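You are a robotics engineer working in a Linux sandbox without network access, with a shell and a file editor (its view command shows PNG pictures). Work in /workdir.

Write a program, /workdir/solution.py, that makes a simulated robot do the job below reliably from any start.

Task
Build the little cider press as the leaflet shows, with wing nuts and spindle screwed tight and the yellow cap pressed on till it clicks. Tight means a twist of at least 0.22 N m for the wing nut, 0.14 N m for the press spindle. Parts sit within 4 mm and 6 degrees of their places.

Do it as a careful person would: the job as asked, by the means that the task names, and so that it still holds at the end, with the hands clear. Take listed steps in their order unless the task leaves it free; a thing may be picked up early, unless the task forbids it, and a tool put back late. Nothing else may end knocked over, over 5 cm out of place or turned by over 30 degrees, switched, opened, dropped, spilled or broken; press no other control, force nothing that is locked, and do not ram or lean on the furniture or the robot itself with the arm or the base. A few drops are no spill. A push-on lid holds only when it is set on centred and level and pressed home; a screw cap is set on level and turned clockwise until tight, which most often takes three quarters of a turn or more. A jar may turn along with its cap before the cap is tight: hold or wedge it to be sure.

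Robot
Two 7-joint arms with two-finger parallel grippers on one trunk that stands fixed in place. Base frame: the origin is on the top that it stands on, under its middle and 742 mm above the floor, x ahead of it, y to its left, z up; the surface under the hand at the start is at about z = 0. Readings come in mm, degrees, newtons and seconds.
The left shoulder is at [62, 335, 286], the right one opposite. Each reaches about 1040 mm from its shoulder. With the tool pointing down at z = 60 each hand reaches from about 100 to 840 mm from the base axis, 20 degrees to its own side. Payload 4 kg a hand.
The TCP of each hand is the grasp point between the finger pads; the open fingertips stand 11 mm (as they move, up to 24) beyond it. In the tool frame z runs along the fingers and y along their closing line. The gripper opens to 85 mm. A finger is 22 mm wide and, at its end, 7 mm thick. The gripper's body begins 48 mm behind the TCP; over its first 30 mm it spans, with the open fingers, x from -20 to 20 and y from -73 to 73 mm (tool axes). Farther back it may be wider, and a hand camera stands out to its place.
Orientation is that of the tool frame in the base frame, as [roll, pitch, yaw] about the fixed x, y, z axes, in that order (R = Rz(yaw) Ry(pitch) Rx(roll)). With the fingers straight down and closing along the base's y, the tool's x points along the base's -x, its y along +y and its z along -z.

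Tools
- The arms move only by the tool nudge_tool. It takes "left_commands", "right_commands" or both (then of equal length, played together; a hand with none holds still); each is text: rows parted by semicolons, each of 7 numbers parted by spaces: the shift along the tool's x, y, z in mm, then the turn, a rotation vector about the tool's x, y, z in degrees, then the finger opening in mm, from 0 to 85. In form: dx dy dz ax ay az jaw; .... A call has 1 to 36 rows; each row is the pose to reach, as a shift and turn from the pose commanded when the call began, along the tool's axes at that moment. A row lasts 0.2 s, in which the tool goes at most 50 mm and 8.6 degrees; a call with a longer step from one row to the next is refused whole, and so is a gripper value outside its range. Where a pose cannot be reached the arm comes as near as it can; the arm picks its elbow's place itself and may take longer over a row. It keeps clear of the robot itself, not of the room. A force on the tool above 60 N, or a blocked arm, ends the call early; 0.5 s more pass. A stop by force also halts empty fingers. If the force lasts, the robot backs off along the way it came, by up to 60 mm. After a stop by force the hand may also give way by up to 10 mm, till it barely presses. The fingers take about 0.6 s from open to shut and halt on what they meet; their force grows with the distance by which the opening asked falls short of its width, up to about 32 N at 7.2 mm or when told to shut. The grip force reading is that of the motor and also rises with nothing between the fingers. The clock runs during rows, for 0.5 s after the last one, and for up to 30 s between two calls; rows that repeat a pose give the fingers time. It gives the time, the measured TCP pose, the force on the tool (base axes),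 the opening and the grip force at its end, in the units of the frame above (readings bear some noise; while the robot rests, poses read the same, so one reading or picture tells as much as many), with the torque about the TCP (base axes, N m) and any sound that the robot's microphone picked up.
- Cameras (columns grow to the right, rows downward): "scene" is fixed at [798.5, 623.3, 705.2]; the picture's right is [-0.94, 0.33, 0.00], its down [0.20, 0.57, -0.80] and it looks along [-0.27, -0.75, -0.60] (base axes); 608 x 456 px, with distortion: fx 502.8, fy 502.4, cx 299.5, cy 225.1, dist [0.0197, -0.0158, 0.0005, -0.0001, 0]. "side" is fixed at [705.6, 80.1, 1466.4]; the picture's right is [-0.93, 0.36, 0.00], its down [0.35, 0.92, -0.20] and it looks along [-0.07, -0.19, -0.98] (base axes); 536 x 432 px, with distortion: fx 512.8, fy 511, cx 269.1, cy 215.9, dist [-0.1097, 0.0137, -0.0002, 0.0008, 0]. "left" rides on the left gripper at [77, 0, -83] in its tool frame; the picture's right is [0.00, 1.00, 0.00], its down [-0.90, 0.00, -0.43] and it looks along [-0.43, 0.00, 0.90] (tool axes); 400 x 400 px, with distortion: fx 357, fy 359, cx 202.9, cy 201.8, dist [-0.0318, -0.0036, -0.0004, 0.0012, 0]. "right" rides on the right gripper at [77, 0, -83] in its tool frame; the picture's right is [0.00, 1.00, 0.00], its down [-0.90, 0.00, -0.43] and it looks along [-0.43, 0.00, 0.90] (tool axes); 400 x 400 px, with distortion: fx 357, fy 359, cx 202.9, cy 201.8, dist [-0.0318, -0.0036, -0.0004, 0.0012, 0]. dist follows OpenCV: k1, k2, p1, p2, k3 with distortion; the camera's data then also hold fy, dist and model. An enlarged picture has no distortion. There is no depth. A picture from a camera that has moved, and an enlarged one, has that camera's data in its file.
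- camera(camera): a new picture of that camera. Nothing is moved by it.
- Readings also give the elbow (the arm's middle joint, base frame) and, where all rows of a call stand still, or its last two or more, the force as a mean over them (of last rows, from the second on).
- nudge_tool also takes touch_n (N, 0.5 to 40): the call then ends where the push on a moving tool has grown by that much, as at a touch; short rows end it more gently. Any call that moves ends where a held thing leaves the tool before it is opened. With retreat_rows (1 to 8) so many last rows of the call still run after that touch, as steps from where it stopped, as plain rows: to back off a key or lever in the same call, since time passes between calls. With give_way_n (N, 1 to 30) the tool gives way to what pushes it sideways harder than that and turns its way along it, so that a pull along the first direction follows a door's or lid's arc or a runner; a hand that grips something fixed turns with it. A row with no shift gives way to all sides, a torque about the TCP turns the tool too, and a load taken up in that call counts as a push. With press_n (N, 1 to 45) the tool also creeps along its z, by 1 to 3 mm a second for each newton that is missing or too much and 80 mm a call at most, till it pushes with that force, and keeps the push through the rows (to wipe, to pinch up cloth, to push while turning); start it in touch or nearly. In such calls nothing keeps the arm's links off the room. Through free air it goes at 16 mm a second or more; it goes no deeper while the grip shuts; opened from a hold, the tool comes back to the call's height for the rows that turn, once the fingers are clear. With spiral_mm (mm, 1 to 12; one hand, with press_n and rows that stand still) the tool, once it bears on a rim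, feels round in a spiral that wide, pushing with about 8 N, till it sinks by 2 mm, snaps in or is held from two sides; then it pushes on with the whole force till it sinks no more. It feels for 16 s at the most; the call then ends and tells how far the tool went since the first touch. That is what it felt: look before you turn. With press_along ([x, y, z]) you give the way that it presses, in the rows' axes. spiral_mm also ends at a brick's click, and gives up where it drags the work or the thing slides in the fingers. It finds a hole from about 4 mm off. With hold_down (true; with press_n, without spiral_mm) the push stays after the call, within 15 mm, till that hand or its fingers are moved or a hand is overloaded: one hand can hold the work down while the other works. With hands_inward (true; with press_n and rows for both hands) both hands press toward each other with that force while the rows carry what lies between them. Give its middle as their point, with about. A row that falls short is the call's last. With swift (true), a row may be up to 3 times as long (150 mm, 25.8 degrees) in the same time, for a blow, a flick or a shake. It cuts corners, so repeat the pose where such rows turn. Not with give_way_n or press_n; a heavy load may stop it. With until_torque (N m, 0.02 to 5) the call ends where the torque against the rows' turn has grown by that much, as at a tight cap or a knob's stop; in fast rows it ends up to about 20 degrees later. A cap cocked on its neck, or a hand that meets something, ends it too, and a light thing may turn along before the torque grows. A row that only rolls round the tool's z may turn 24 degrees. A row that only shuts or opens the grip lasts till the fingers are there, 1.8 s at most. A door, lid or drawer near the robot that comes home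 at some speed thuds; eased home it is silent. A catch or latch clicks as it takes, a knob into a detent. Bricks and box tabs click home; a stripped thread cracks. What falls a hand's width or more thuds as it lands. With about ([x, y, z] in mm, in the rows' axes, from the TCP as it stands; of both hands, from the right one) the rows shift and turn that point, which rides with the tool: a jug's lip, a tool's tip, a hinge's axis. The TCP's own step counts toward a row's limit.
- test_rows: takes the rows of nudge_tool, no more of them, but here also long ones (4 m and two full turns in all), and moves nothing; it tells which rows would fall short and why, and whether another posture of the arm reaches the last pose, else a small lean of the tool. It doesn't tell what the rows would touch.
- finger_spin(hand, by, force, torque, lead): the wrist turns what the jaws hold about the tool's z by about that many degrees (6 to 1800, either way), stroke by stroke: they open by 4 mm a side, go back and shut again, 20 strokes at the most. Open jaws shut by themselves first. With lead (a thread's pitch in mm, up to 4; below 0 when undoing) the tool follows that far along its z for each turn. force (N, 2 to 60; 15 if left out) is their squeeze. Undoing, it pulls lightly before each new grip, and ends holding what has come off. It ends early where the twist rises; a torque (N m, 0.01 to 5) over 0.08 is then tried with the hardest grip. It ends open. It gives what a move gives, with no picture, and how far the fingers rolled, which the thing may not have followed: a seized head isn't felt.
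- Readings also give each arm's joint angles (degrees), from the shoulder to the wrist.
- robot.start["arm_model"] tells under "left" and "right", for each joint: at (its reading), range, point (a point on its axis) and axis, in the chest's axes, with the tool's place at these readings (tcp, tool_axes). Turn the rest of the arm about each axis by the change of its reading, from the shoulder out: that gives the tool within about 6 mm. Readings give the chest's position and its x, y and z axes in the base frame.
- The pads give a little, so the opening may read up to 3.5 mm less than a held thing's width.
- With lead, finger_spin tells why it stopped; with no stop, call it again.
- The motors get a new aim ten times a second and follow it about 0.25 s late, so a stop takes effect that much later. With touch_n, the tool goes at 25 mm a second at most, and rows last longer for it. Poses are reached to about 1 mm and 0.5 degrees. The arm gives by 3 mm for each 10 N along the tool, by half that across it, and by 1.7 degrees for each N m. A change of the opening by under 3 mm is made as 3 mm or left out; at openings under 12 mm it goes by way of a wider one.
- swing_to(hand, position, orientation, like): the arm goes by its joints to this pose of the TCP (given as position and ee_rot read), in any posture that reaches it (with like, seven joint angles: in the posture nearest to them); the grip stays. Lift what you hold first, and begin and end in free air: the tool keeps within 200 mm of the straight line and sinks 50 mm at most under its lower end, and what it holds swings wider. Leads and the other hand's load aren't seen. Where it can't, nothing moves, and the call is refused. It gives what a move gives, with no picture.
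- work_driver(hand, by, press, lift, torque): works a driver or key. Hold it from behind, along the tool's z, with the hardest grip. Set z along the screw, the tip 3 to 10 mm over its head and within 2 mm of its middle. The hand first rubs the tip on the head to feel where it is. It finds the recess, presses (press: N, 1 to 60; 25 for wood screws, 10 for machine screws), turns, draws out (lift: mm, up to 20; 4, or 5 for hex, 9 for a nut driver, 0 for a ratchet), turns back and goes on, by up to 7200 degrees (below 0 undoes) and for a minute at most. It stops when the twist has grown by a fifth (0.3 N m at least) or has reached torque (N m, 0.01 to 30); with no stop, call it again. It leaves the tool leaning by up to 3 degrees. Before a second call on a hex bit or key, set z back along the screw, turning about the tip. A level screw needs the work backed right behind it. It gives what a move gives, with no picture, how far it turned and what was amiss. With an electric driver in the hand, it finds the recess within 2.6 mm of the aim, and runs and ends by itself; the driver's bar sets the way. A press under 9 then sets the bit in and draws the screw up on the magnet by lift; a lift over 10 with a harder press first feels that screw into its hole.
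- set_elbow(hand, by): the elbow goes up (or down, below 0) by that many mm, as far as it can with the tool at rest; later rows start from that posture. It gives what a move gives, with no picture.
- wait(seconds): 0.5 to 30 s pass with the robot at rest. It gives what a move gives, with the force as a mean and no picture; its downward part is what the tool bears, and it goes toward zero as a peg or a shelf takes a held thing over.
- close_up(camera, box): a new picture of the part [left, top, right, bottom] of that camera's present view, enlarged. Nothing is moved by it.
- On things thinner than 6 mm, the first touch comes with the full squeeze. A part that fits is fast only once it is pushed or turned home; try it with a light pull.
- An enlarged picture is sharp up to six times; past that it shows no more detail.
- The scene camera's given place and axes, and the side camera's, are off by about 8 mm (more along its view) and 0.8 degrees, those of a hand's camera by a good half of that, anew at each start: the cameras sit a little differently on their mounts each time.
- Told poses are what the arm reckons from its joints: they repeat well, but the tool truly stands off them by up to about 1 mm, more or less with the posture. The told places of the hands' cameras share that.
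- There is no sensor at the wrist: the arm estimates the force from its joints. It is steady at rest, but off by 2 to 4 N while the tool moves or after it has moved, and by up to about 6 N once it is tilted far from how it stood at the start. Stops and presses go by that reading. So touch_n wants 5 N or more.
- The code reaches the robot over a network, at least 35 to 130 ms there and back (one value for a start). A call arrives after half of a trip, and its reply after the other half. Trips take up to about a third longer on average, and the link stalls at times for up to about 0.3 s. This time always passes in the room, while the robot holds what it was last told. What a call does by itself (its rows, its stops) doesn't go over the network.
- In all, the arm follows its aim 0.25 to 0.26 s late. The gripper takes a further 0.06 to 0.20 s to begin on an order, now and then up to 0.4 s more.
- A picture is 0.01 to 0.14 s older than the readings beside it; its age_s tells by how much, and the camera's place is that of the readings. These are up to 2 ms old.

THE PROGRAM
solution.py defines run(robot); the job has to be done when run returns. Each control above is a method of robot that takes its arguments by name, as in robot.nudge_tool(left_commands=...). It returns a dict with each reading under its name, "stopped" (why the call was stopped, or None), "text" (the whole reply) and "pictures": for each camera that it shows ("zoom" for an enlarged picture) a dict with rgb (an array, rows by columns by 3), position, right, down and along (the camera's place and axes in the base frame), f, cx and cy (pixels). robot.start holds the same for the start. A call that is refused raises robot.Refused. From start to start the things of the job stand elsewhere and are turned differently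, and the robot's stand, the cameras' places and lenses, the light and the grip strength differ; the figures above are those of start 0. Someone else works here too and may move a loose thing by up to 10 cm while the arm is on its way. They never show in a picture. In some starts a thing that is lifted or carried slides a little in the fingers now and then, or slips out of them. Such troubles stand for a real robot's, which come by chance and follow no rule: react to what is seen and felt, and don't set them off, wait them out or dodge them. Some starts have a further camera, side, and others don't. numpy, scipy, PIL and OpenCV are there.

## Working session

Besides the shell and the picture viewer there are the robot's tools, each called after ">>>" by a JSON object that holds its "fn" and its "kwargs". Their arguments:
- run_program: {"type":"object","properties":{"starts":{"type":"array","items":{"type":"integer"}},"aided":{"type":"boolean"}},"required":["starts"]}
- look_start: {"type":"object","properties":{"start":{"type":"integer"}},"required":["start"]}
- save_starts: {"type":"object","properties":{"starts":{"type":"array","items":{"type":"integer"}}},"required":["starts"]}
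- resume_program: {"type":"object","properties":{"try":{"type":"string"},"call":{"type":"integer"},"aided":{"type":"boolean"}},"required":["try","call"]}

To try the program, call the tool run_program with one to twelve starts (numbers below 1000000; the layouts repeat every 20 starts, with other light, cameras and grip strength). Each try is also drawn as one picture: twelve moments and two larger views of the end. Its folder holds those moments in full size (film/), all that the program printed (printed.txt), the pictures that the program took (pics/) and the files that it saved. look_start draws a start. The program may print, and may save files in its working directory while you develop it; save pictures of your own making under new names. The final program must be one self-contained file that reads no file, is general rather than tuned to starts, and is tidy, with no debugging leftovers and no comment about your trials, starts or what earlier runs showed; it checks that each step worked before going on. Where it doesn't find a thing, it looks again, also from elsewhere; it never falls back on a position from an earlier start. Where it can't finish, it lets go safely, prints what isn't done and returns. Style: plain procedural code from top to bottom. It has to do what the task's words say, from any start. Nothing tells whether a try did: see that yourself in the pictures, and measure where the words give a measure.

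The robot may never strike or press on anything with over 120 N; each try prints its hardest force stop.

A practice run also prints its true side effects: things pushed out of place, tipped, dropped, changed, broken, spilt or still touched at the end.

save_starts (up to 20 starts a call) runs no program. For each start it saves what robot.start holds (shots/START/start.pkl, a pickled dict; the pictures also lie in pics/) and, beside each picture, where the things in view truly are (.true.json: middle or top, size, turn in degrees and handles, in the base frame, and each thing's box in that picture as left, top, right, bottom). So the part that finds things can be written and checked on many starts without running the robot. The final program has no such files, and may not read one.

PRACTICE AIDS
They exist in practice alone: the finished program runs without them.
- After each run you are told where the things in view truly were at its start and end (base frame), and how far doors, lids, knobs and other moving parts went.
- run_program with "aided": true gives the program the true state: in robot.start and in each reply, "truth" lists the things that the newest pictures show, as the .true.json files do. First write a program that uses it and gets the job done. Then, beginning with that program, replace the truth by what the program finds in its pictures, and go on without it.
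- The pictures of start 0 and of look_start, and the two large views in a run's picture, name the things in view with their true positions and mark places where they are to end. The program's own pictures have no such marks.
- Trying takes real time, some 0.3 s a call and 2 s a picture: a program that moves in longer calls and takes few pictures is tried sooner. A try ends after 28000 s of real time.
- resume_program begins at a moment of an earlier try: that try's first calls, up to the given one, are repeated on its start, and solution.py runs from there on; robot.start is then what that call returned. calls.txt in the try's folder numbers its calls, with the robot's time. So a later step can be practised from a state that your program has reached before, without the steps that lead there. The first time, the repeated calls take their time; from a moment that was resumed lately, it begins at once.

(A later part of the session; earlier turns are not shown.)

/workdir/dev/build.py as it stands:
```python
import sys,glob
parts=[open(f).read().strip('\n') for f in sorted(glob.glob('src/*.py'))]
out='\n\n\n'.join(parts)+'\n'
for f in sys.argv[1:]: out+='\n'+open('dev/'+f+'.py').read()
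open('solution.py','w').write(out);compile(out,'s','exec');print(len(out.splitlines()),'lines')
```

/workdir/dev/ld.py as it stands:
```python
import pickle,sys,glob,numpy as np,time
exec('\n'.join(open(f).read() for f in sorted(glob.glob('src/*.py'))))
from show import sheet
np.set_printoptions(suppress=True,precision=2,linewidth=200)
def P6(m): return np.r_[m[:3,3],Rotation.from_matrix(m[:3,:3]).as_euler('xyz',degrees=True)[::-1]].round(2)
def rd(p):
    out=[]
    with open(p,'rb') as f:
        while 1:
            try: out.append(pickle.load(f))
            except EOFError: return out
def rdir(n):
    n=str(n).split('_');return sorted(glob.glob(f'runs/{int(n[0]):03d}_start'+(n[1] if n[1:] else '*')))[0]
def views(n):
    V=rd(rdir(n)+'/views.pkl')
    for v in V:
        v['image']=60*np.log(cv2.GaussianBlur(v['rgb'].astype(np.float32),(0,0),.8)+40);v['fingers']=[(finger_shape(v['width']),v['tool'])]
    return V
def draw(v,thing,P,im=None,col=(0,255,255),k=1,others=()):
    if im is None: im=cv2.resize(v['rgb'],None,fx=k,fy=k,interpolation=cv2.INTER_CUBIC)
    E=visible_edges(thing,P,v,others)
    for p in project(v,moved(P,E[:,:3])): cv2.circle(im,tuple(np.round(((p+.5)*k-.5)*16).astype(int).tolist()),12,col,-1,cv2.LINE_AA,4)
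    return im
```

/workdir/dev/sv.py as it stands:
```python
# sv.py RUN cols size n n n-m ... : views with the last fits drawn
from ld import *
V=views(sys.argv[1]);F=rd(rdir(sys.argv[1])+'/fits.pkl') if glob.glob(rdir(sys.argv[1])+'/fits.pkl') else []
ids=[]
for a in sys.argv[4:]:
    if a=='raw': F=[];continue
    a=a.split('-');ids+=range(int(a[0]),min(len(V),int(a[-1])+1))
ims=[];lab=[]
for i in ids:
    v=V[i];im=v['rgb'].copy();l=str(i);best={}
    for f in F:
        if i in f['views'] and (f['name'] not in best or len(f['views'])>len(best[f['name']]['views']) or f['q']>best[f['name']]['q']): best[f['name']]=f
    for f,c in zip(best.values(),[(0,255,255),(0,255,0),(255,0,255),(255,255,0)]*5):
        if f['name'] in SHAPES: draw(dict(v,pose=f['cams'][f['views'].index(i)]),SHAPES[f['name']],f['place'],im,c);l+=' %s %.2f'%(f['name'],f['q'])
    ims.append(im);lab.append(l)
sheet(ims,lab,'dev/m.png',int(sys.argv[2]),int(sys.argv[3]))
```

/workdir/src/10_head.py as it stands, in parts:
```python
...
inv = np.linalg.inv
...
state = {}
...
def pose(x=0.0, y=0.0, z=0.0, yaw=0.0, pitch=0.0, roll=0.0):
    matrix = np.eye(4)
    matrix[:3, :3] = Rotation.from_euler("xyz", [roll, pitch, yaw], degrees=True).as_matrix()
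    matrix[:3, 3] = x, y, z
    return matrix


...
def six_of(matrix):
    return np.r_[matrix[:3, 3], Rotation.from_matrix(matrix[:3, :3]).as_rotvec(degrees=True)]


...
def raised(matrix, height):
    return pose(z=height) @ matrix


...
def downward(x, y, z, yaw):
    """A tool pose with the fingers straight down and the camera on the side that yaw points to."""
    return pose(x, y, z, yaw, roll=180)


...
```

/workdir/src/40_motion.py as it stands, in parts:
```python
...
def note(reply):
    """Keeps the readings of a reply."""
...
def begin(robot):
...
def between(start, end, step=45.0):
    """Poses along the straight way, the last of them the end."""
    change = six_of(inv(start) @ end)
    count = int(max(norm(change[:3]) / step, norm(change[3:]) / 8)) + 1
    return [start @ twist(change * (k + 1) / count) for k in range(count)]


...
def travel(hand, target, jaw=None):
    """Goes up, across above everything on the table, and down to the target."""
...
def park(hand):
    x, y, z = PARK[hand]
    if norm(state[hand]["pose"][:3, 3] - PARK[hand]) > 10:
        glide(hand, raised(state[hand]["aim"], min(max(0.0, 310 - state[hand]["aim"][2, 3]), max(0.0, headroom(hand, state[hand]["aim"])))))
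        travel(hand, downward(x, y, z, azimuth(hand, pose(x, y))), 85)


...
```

>>> {"fn": "resume_program", "kwargs": {"try": "016_start0", "call": 566}}

```text
start 0: the program ran to its end; ended at 1054 s after 76 calls; force stops 0; side effects: none; picture: runs/017_start0/film.png
truly, at the start (base frame, mm): oak stave middle [627.0, -530.0, 65.0], turned 90.0 degrees; oak stave middle [627.0, -484.0, 65.0], turned 90.0 degrees; oak stave middle [627.0, -438.0, 65.0], turned 90.0 degrees; oak stave middle [627.0, -392.0, 65.0], turned 90.0 degrees; oak stave middle [627.0, -346.0, 65.0], turned 90.0 degrees; oak stave middle [559.0, -530.0, 65.0], turned 90.0 degrees; oak stave middle [559.0, -484.0, 65.0], turned 90.0 degrees; oak stave middle [559.0, -438.0, 65.0], turned 90.0 degrees; oak stave middle [559.0, -392.0, 65.0], turned 90.0 degrees; oak stave middle [559.0, -346.0, 65.0], turned 90.0 degrees; steel hoop middle [430.0, -435.0, 24.0], turned 90.0 degrees; pressing plate middle [410.0, 85.0, 41.0], turned 90.0 degrees; pressing block middle [395.0, 220.0, 40.0], turned 90.0 degrees; cross beam middle [615.0, -145.0, 22.0], turned 90.0 degrees; press handle middle [515.0, 115.0, 19.0], turned 90.0 degrees; wing nut middle [605.0, 130.0, 24.0], turned 90.0 degrees
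truly, at the end (base frame, mm): oak stave middle [491.0, -97.0, 91.0], turned -126.0 degrees; oak stave middle [512.0, -127.0, 91.0], turned -162.0 degrees; oak stave middle [512.0, -164.0, 91.0], turned 162.0 degrees; oak stave middle [490.0, -194.0, 91.0], turned -54.0 degrees; oak stave middle [455.0, -206.0, 91.0], turned -90.0 degrees; oak stave middle [420.0, -97.0, 91.0], turned 126.0 degrees; oak stave middle [420.0, -194.0, 91.0], turned -126.0 degrees; oak stave middle [398.0, -164.0, 91.0], turned -162.0 degrees; oak stave middle [398.0, -126.0, 91.0], turned 162.0 degrees; oak stave middle [455.0, -85.0, 91.0], turned 90.0 degrees; steel hoop middle [456.0, -145.0, 135.0], turned -178.0 degrees; pressing plate middle [455.0, -147.0, 87.0], turned 41.0 degrees; pressing block middle [454.0, -147.0, 100.0], turned 90.0 degrees; cross beam middle [455.0, -145.0, 180.0], turned 90.0 degrees; press handle middle [454.0, -145.0, 213.0], turned 131.0 degrees; wing nut middle [455.0, -37.0, 201.0], turned -144.0 degrees
  0.05 -0.04]
  fit ['cap'] [7] [ 455.18 -144.39  238.72  130.6     0.17    0.12] d [-0.26 -0.4   0.11 -0.08  0.07  0.  ] q 0.53
   err [ 0.45 -0.16]
   err [-0.17  0.1 ]
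  send left 4 {'touch_n': 6} [ 454.8 -145.1  248.5  130.8   -0.2  179.9] e [-0.55 -0.07 -4.51 -0.3   0.1  -0.11] F [-1.1 -1.   1.9] T [ 0.27 -0.14  0.09] w 22.1 t 1024.7 stopped in row 4 (left hand): the force on the tool changed by as much as was asked; the commanded pose now lies on the row's line, as far along as the tool got {} 
   at [-0.18  0.11  1.5   0.11 -0.1  -0.3 ] [-1.1 -1.   1.9]
    [ 454.7 -145.3  248.5  130.8   -0.2  180. ] F [-1.14 -1.13  3.18] T [ 0.27 -0.13  0.09] w 22.1 j7 172.6 1027.2 None {}
    [ 454.8 -145.   248.5  130.8   -0.1  180. ] F [-1.16 -2.08  4.86] T [ 0.26 -0.13  0.08] w 22.1 j7 172.7 1028.6 None {}
    [ 454.7 -145.   248.5  130.9    0.   179.9] F [ 0.07 -1.95  6.04] T [ 0.27 -0.14  0.08] w 22.1 j7 172.5 1030.0 None {}
    [ 454.8 -145.2  248.4  130.8   -0.   180. ] F [-1.36 -0.8   7.59] T [ 0.28 -0.11  0.09] w 22.1 j7 172.6 1032.5 None {}
    [ 454.6 -145.2  248.4  130.9    0.1  179.9] F [-0.55 -1.16  8.68] T [ 0.28 -0.12  0.08] w 22.1 j7 172.5 1033.9 None {}
    [ 454.8 -145.2  248.4  130.8    0.1  180. ] F [-1.77 -1.34 10.05] T [ 0.29 -0.1   0.08] w 22.1 j7 172.6 1035.3 None {}
    [ 454.9 -145.2  248.4  130.4    0.1 -179.9] F [-1.2  -0.96 11.08] T [ 0.3  -0.18  0.05] w 22.1 j7 173.0 1037.8 None {}
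    [ 454.8 -145.2  248.3  130.4    0.2 -179.8] F [-1.59 -1.6  12.28] T [ 0.27 -0.18  0.05] w 22.1 j7 173.1 1039.2 None {}
    [ 454.8 -145.4  248.3  130.4    0.2 -179.9] F [-1.6  -0.4  13.65] T [ 0.31 -0.17  0.05] w 22.1 j7 173.0 1040.6 None {}
    [ 455.  -145.5  248.3  130.4    0.3 -179.8] F [-1.9  -1.15 14.93] T [ 0.28 -0.17  0.05] w 22.1 j7 173.0 1043.1 None {}
    [ 455.2 -145.5  248.3  130.4    0.4 -179.8] F [-2.19 -0.75 16.24] T [ 0.28 -0.14  0.05] w 22.1 j7 173.0 1044.5 None {}
    [ 455.3 -145.5  248.2  130.4    0.4 -179.8] F [-2.58 -0.29 17.64] T [ 0.3  -0.15  0.05] w 22.1 j7 173.0 1045.9 None {}
    [ 455.3 -145.5  248.2  130.4    0.4 -179.8] F [-2.96  0.1  19.  ] T [ 0.31 -0.14  0.05] w 22.1 j7 173.0 1048.4 None {}
    [ 455.3 -145.5  248.1  130.4    0.5 -179.8] F [-3.25  0.48 20.35] T [ 0.32 -0.14  0.05] w 22.1 j7 173.0 1049.8 None {}
  send left 2 {} [ 454.5 -144.6  279.3  130.4   -0.1 -179.5] e [ 1.25  0.01 13.79  0.3   0.57 -0.  ] F [-1.3 -0.5  0.3] T [ 0.   -0.16  0.01] w 50.1 t 1052.8 None {} [43.9, 47.4, -18.4, 41.3, 13.0, 92.7, 173.7]
```

```bash
cd /workdir; cut -c1-220 runs/017_start0/printed.txt | sed 's/ None {}//' | head -24; python3 dev/sv.py 17 4 400 0-15
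```

```text
  fit ['spindle'] [0] [ 454.58 -145.12  134.5    40.49    0.01    0.01] d [ 0.13  0.21 -0.    0.01  0.01  0.49] q 0.61
  fit ['handle'] [1] [515.08 114.25  11.99  89.94   0.     0.  ] d [-0.75 -0.08 -0.01  0.    0.   -0.06] q 0.90
w 24.1 [-2.1 -0.8 -2.7] [ 0.27 -0.22  0.03]
  fit ['handle'] [2] [ 453.17 -144.74  240.63  130.52    0.1     0.23] d [-0.04  1.12  0.04  0.18  0.31 -0.04] q 0.72
   err [-0.18 -0.38]
   err [0.32 0.92]
   err [ 0.22 -0.08]
  send left 8 {'touch_n': 7} [ 454.1 -145.1  231.2  -49.3    0.  -180. ] e [ 0.13 -0.04 -2.93 -0.17  0.32 -0.01] F [-1.7  0.6  4.1] T [ 0.29 -0.3   0.21] w 24.1 t 993.4 [59.6, 47.2, 24.1, 50.6, -17.5, 85.1, 8.2]
   at [-0.54  0.4  -0.06  0.01  0.32  0.17] [-1.7  0.6  4.1]
  send left 2 {} [ 453.6 -146.5  273.6  -49.3    0.2 -179.9] e [ 0.78  1.29  2.6   0.07 -0.14  0.  ] F [ 0.7 -0.7  0.3] T [ 0.24  0.17 -0.06] w 39.5 t 998.1 [58.5, 47.0, 23.8, 43.0, -17.1, 92.7, 6.8]
  fit ['handle'] [5] [ 454.46 -145.13  205.46  130.45    0.78   -0.69] d [ 0.08  0.12 -0.54 -0.7   0.79 -0.03] q 0.74
  fit ['cap'] [6] [514.9  244.53  12.01  -0.    -0.     0.  ] d [-0.1  -0.47  0.01  0.   -0.    0.  ] q 0.81
w 22.1 [-0.4 -0.6  0. ] [ 0.16  0.05 -0.04]
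  fit ['cap'] [7] [ 455.18 -144.39  238.72  130.6     0.17    0.12] d [-0.26 -0.4   0.11 -0.08  0.07  0.  ] q 0.53
   err [ 0.45 -0.16]
   err [-0.17  0.1 ]
  send left 4 {'touch_n': 6} [ 454.8 -145.1  248.5  130.8   -0.2  179.9] e [-0.55 -0.07 -4.51 -0.3   0.1  -0.11] F [-1.1 -1.   1.9] T [ 0.27 -0.14  0.09] w 22.1 t 1024.7 stopped in row 4 (left hand): the force on the too
   at [-0.18  0.11  1.5   0.11 -0.1  -0.3 ] [-1.1 -1.   1.9]
    [ 454.7 -145.3  248.5  130.8   -0.2  180. ] F [-1.14 -1.13  3.18] T [ 0.27 -0.13  0.09] w 22.1 j7 172.6 1027.2
    [ 454.8 -145.   248.5  130.8   -0.1  180. ] F [-1.16 -2.08  4.86] T [ 0.26 -0.13  0.08] w 22.1 j7 172.7 1028.6
    [ 454.7 -145.   248.5  130.9    0.   179.9] F [ 0.07 -1.95  6.04] T [ 0.27 -0.14  0.08] w 22.1 j7 172.5 1030.0
    [ 454.8 -145.2  248.4  130.8   -0.   180. ] F [-1.36 -0.8   7.59] T [ 0.28 -0.11  0.09] w 22.1 j7 172.6 1032.5
    [ 454.6 -145.2  248.4  130.9    0.1  179.9] F [-0.55 -1.16  8.68] T [ 0.28 -0.12  0.08] w 22.1 j7 172.5 1033.9
    [ 454.8 -145.2  248.4  130.8    0.1  180. ] F [-1.77 -1.34 10.05] T [ 0.29 -0.1   0.08] w 22.1 j7 172.6 1035.3
```

View /workdir/dev/m.png

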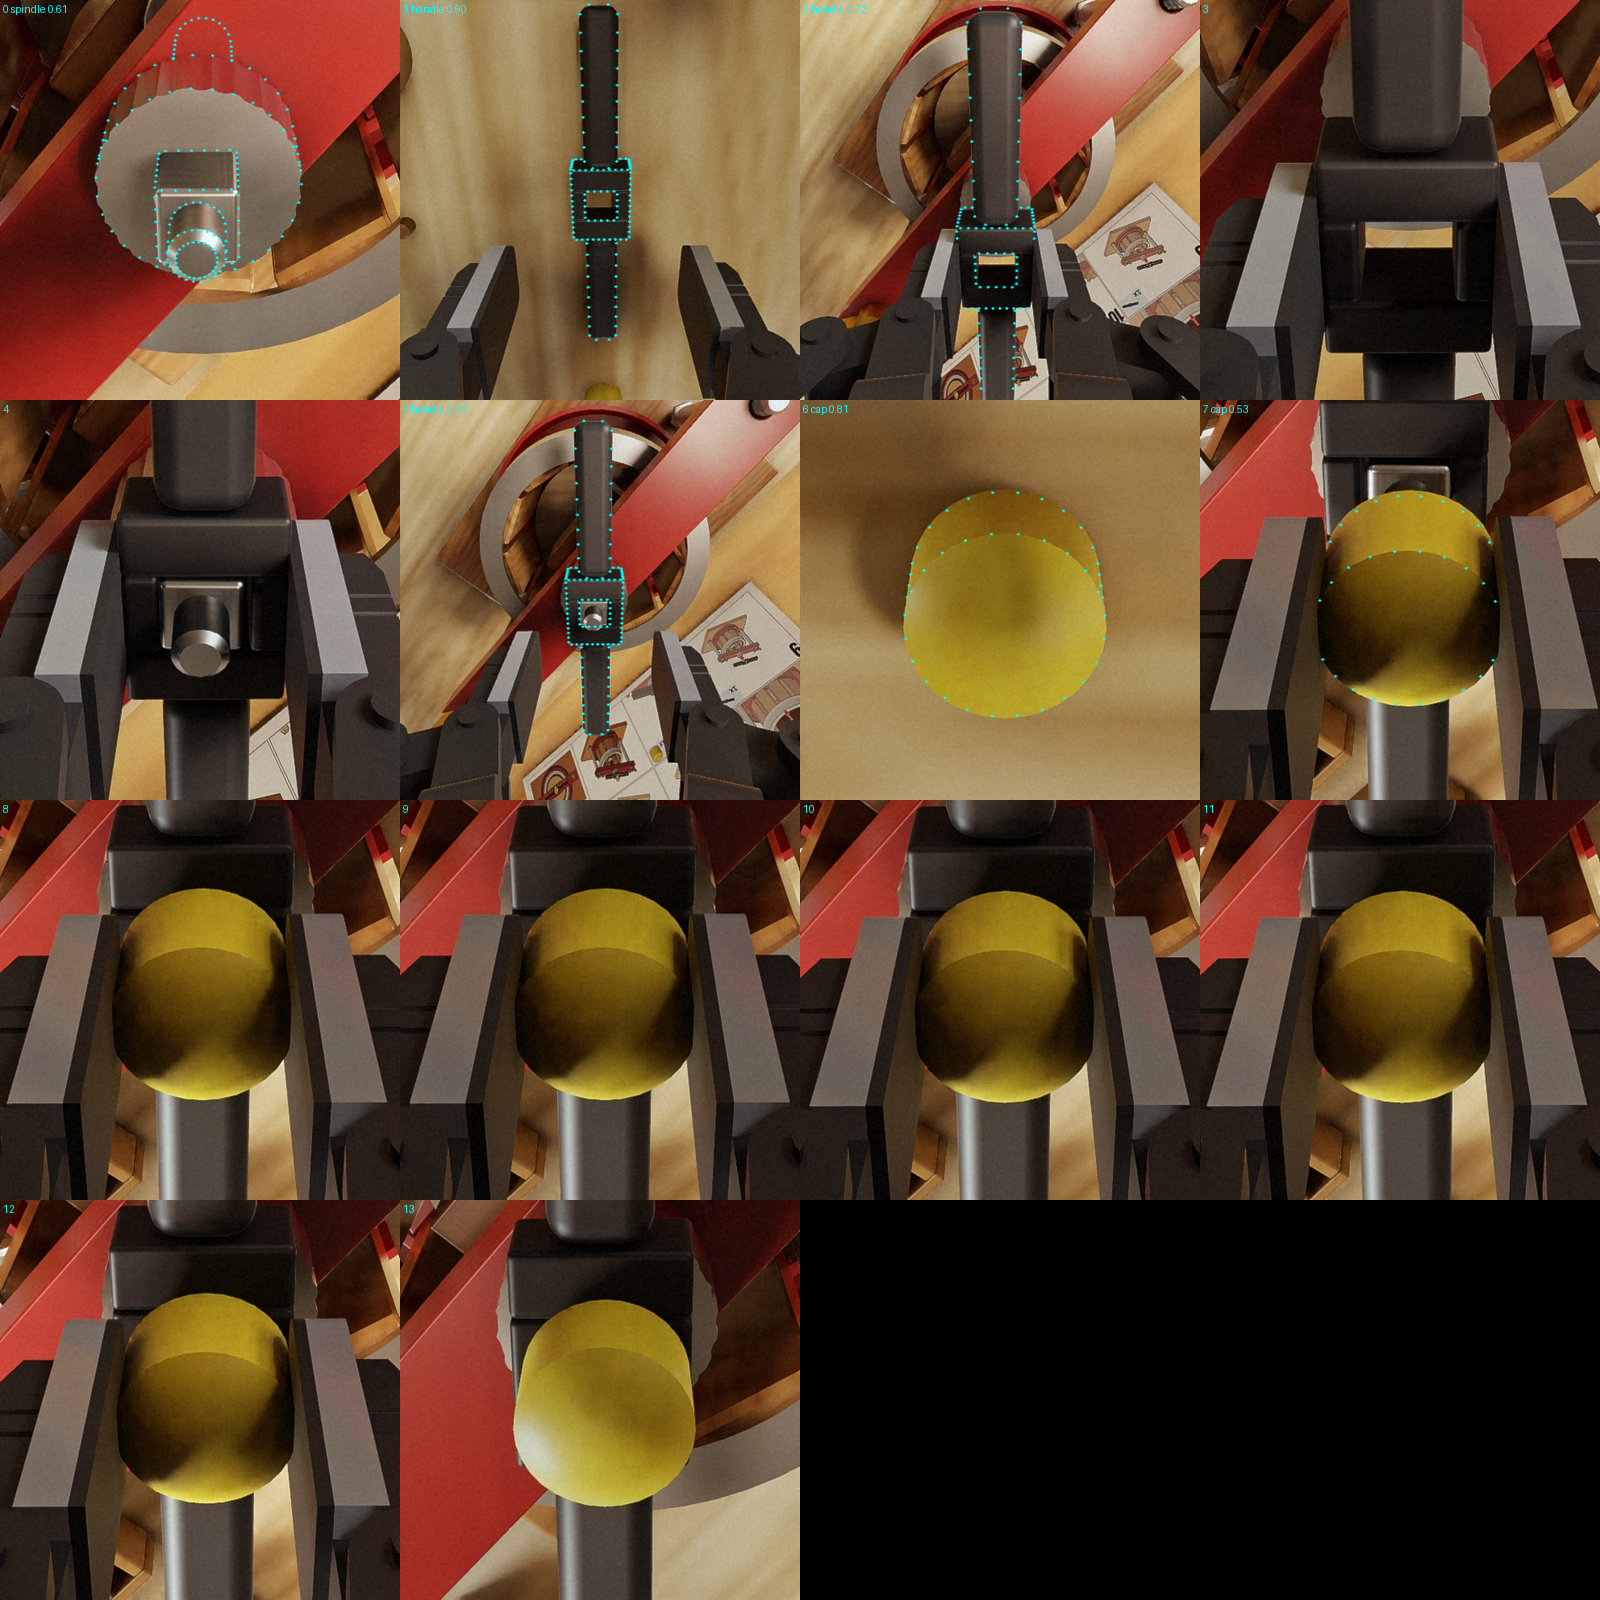

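```bash
cd /workdir
cat > dev/x10.py <<'E'
def run(robot):
    begin(robot);park('left');hand='right';arm=state[hand]
    tip=pose(z=113)
    for P in (downward(520,-420,280,30),downward(450,-300,280,100)):
        travel(hand,P,30);A=arm['aim'].copy()
        def go(T,n=2,**k):
            nonlocal A
            rows='; '.join(' '.join('%.3f'%v for v in (*six_of(inv(A)@p),30)) for p in between(A,T,2))
            r=note(robot.nudge_tool(right_commands=rows,**k));A=T
            e=(arm['pose']@tip-T@tip)[:3,3];print('e',e,six_of(inv(T)@arm['pose'])[3:],arm['joints']);return e
        T=P
        for k in range(5): T=raised(T,-4);e=go(T)
        print('touch')
        for k in range(3): T=raised(T,-4);e=go(T,touch_n=8)
        for d in ((.5,0),(0,0),(-1,0),(0,0),(0,.5),(0,0),(0,-1),(0,0)):
            print(d,end=' ');T=pose(*d,-4)@T;e=go(T)
        for k in range(3):
            print('up',end=' ');go(raised(T,6));go(T)
E
python3 dev/build.py hook xl x10
```

```text
728 lines
```

>>> {"fn": "run_program", "kwargs": {"starts": [0]}}

```text
start 0: the program crashed; ended at 46 s after 28 calls; force stops 0; side effects: none; picture: runs/018_start0/film.png
truly, at the start (base frame, mm): oak stave middle [627.0, -530.0, 65.0], turned 90.0 degrees; oak stave middle [627.0, -484.0, 65.0], turned 90.0 degrees; oak stave middle [627.0, -438.0, 65.0], turned 90.0 degrees; oak stave middle [627.0, -392.0, 65.0], turned 90.0 degrees; oak stave middle [627.0, -346.0, 65.0], turned 90.0 degrees; oak stave middle [559.0, -530.0, 65.0], turned 90.0 degrees; oak stave middle [559.0, -484.0, 65.0], turned 90.0 degrees; oak stave middle [559.0, -438.0, 65.0], turned 90.0 degrees; oak stave middle [559.0, -392.0, 65.0], turned 90.0 degrees; oak stave middle [559.0, -346.0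, 65.0], turned 90.0 degrees; steel hoop middle [430.0, -435.0, 24.0], turned 90.0 degrees; pressing plate middle [410.0, 85.0, 41.0], turned 90.0 degrees; pressing block middle [395.0, 220.0, 40.0], turned 90.0 degrees; cross beam middle [615.0, -145.0, 22.0], turned 90.0 degrees; press handle middle [515.0, 115.0, 19.0], turned 90.0 degrees; wing nut middle [605.0, 130.0, 24.0], turned 90.0 degrees
truly, at the end (base frame, mm): oak stave middle [627.0, -530.0, 65.0], turned 90.0 degrees; oak stave middle [627.0, -484.0, 65.0], turned 90.0 degrees; oak stave middle [627.0, -438.0, 65.0], turned 90.0 degrees; oak stave middle [627.0, -392.0, 65.0], turned 90.0 degrees; oak stave middle [627.0, -346.0, 65.0], turned 90.0 degrees; oak stave middle [559.0, -530.0, 65.0], turned 90.0 degrees; oak stave middle [559.0, -484.0, 65.0], turned 90.0 degrees; oak stave middle [559.0, -438.0, 65.0], turned 90.0 degrees; oak stave middle [559.0, -392.0, 65.0], turned 90.0 degrees; oak stave middle [559.0, -346.0, 65.0], turned 90.0 degrees; steel hoop middle [430.0, -435.0, 24.0], turned 90.0 degrees; pressing plate middle [410.0, 85.0, 41.0], turned 90.0 degrees; pressing block middle [395.0, 220.0, 40.0], turned 90.0 degrees; cross beam middle [615.0, -145.0, 22.0], turned 90.0 degrees; press handle middle [515.0, 115.0, 19.0], turned 90.0 degrees; wing nut middle [605.0, 130.0, 24.0], turned 90.0 degrees
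 0.1] [-1.3, 23.5, 15.0, 83.8, -6.2, 73.4, 46.7]
e [0.07 0.1  0.1 ] [-0.   0.1  0.1] [-1.3, 23.7, 14.9, 84.2, -6.3, 72.9, 46.8]
e [ 0.27 -0.1   0.2 ] [-0.   0.1  0.1] [-1.4, 23.8, 14.9, 84.7, -6.3, 72.2, 46.8]
e [ 0.17 -0.    0.2 ] [-0.   0.1  0.1] [-1.4, 24.0, 14.8, 85.2, -6.4, 71.5, 46.9]
touch
e [-0.03  0.1  -0.3 ] [-0.   0.1  0.1] [-1.4, 24.2, 14.7, 85.7, -6.4, 70.8, 46.9]
e [ 0.37 -0.2   0.3 ] [-0.   0.1  0.1] [-1.5, 24.4, 14.7, 86.1, -6.5, 70.2, 47.0]
e [ 0.57 -0.    0.3 ] [-0.   0.1  0.1] [-1.5, 24.6, 14.6, 86.6, -6.5, 69.6, 47.0]
(0.5, 0) e [ 0.07 -0.1   0.  ] [-0.   0.1  0.1] [-1.5, 24.8, 14.6, 87.0, -6.6, 68.9, 47.1]
(0, 0) e [ 0.37  0.5  -0.1 ] [-0.   0.1  0.1] [-1.5, 25.1, 14.5, 87.5, -6.6, 68.2, 47.0]
(-1, 0) e [ 0.37 -0.1   0.2 ] [-0.   0.1  0.1] [-1.6, 25.1, 14.5, 88.1, -6.7, 67.5, 47.2]
(0, 0) e [ 0.47 -0.    0.  ] [-0.   0.1  0.1] [-1.6, 25.3, 14.4, 88.6, -6.7, 66.8, 47.2]
(0, 0.5) e [0.17 0.8  0.2 ] [-0.   0.1  0.1] [-1.5, 25.5, 14.3, 89.1, -6.8, 66.2, 47.1]
(0, 0) e [0.27 0.4  0.3 ] [-0.   0.1  0.1] [-1.6, 25.8, 14.3, 89.5, -6.8, 65.6, 47.2]
(0, -1) e [0.37 0.2  0.1 ] [-0.   0.1  0.1] [-1.8, 26.0, 14.2, 89.9, -6.9, 64.9, 47.4]
(0, 0) e [-0.03  0.6   0.  ] [-0.   0.1  0.1] [-1.8, 26.2, 14.2, 90.4, -7.0, 64.2, 47.5]
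up e [-0.03  0.3   0.3 ] [-0.   0.1  0.1] [-1.8, 25.8, 14.2, 89.7, -6.8, 65.2, 47.4]
e [0.67 0.2  0.3 ] [-0.   0.1  0.1] [-1.9, 26.3, 14.1, 90.2, -6.9, 64.3, 47.4]
up e [-0.03  0.3  -0.2 ] [-0.   0.1  0.1] [-1.8, 25.9, 14.1, 89.7, -6.8, 65.1, 47.3]
e [-0.33  0.2  -0.2 ] [-0.   0.1  0.1] [-1.9, 26.2, 14.0, 90.4, -6.9, 64.2, 47.4]
up e [-0.13  0.2   0.4 ] [-0.   0.1  0.1] [-1.9, 25.8, 14.0, 89.7, -6.7, 65.2, 47.3]
e [0.57 0.2  0.3 ] [-0.   0.1  0.1] [-2.0, 26.3, 13.9, 90.2, -6.9, 64.3, 47.4]
  send right 13 {} [ 449.8 -300.1  216.2   99.9    0.1 -179.9] e [-0.06 -0.21 63.8   0.1  -0.1   0.1 ] F [ 2.3 -1.4 -1. ] T [ 0.19  0.44 -0.05] w 29.7 t 46.1 None {} [0.4, 17.1, -5.0, 104.1, 1.9, 59.0, 93.8]
Traceback (most recent call last):
  File "solution.py", line 715, in run
    travel(hand,P,30);A=arm['aim'].copy()
    ~~~~~~^^^^^^^^^^^
  File "solution.py", line 482, in travel
    raise Trouble(f"the {hand} hand did not get to {target[:3, 3].round()}")
<run_path>.Trouble: the right hand did not get to [ 450. -300.  280.]
```

```bash
cd /workdir; cat runs/018_start0/printed.txt
```

```text
e [-0.03  0.2  -0.2 ] [-0.   0.1  0.1] [-1.3, 23.3, 15.0, 83.3, -6.2, 74.1, 46.7]
e [ 0.07 -0.   -0.5 ] [-0.   0.1  0.1] [-1.3, 23.5, 15.0, 83.8, -6.2, 73.4, 46.7]
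e [0.07 0.1  0.1 ] [-0.   0.1  0.1] [-1.3, 23.7, 14.9, 84.2, -6.3, 72.9, 46.8]
e [ 0.27 -0.1   0.2 ] [-0.   0.1  0.1] [-1.4, 23.8, 14.9, 84.7, -6.3, 72.2, 46.8]
e [ 0.17 -0.    0.2 ] [-0.   0.1  0.1] [-1.4, 24.0, 14.8, 85.2, -6.4, 71.5, 46.9]
touch
e [-0.03  0.1  -0.3 ] [-0.   0.1  0.1] [-1.4, 24.2, 14.7, 85.7, -6.4, 70.8, 46.9]
e [ 0.37 -0.2   0.3 ] [-0.   0.1  0.1] [-1.5, 24.4, 14.7, 86.1, -6.5, 70.2, 47.0]
e [ 0.57 -0.    0.3 ] [-0.   0.1  0.1] [-1.5, 24.6, 14.6, 86.6, -6.5, 69.6, 47.0]
(0.5, 0) e [ 0.07 -0.1   0.  ] [-0.   0.1  0.1] [-1.5, 24.8, 14.6, 87.0, -6.6, 68.9, 47.1]
(0, 0) e [ 0.37  0.5  -0.1 ] [-0.   0.1  0.1] [-1.5, 25.1, 14.5, 87.5, -6.6, 68.2, 47.0]
(-1, 0) e [ 0.37 -0.1   0.2 ] [-0.   0.1  0.1] [-1.6, 25.1, 14.5, 88.1, -6.7, 67.5, 47.2]
(0, 0) e [ 0.47 -0.    0.  ] [-0.   0.1  0.1] [-1.6, 25.3, 14.4, 88.6, -6.7, 66.8, 47.2]
(0, 0.5) e [0.17 0.8  0.2 ] [-0.   0.1  0.1] [-1.5, 25.5, 14.3, 89.1, -6.8, 66.2, 47.1]
(0, 0) e [0.27 0.4  0.3 ] [-0.   0.1  0.1] [-1.6, 25.8, 14.3, 89.5, -6.8, 65.6, 47.2]
(0, -1) e [0.37 0.2  0.1 ] [-0.   0.1  0.1] [-1.8, 26.0, 14.2, 89.9, -6.9, 64.9, 47.4]
(0, 0) e [-0.03  0.6   0.  ] [-0.   0.1  0.1] [-1.8, 26.2, 14.2, 90.4, -7.0, 64.2, 47.5]
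up e [-0.03  0.3   0.3 ] [-0.   0.1  0.1] [-1.8, 25.8, 14.2, 89.7, -6.8, 65.2, 47.4]
e [0.67 0.2  0.3 ] [-0.   0.1  0.1] [-1.9, 26.3, 14.1, 90.2, -6.9, 64.3, 47.4]
up e [-0.03  0.3  -0.2 ] [-0.   0.1  0.1] [-1.8, 25.9, 14.1, 89.7, -6.8, 65.1, 47.3]
e [-0.33  0.2  -0.2 ] [-0.   0.1  0.1] [-1.9, 26.2, 14.0, 90.4, -6.9, 64.2, 47.4]
up e [-0.13  0.2   0.4 ] [-0.   0.1  0.1] [-1.9, 25.8, 14.0, 89.7, -6.7, 65.2, 47.3]
e [0.57 0.2  0.3 ] [-0.   0.1  0.1] [-2.0, 26.3, 13.9, 90.2, -6.9, 64.3, 47.4]
  send right 13 {} [ 449.8 -300.1  216.2   99.9    0.1 -179.9] e [-0.06 -0.21 63.8   0.1  -0.1   0.1 ] F [ 2.3 -1.4 -1. ] T [ 0.19  0.44 -0.05] w 29.7 t 46.1 None {} [0.4, 17.1, -5.0, 104.1, 1.9, 59.0, 93.8]
Traceback (most recent call last):
  File "solution.py", line 715, in run
    travel(hand,P,30);A=arm['aim'].copy()
    ~~~~~~^^^^^^^^^^^
  File "solution.py", line 482, in travel
    raise Trouble(f"the {hand} hand did not get to {target[:3, 3].round()}")
<run_path>.Trouble: the right hand did not get to [ 450. -300.  280.]
```

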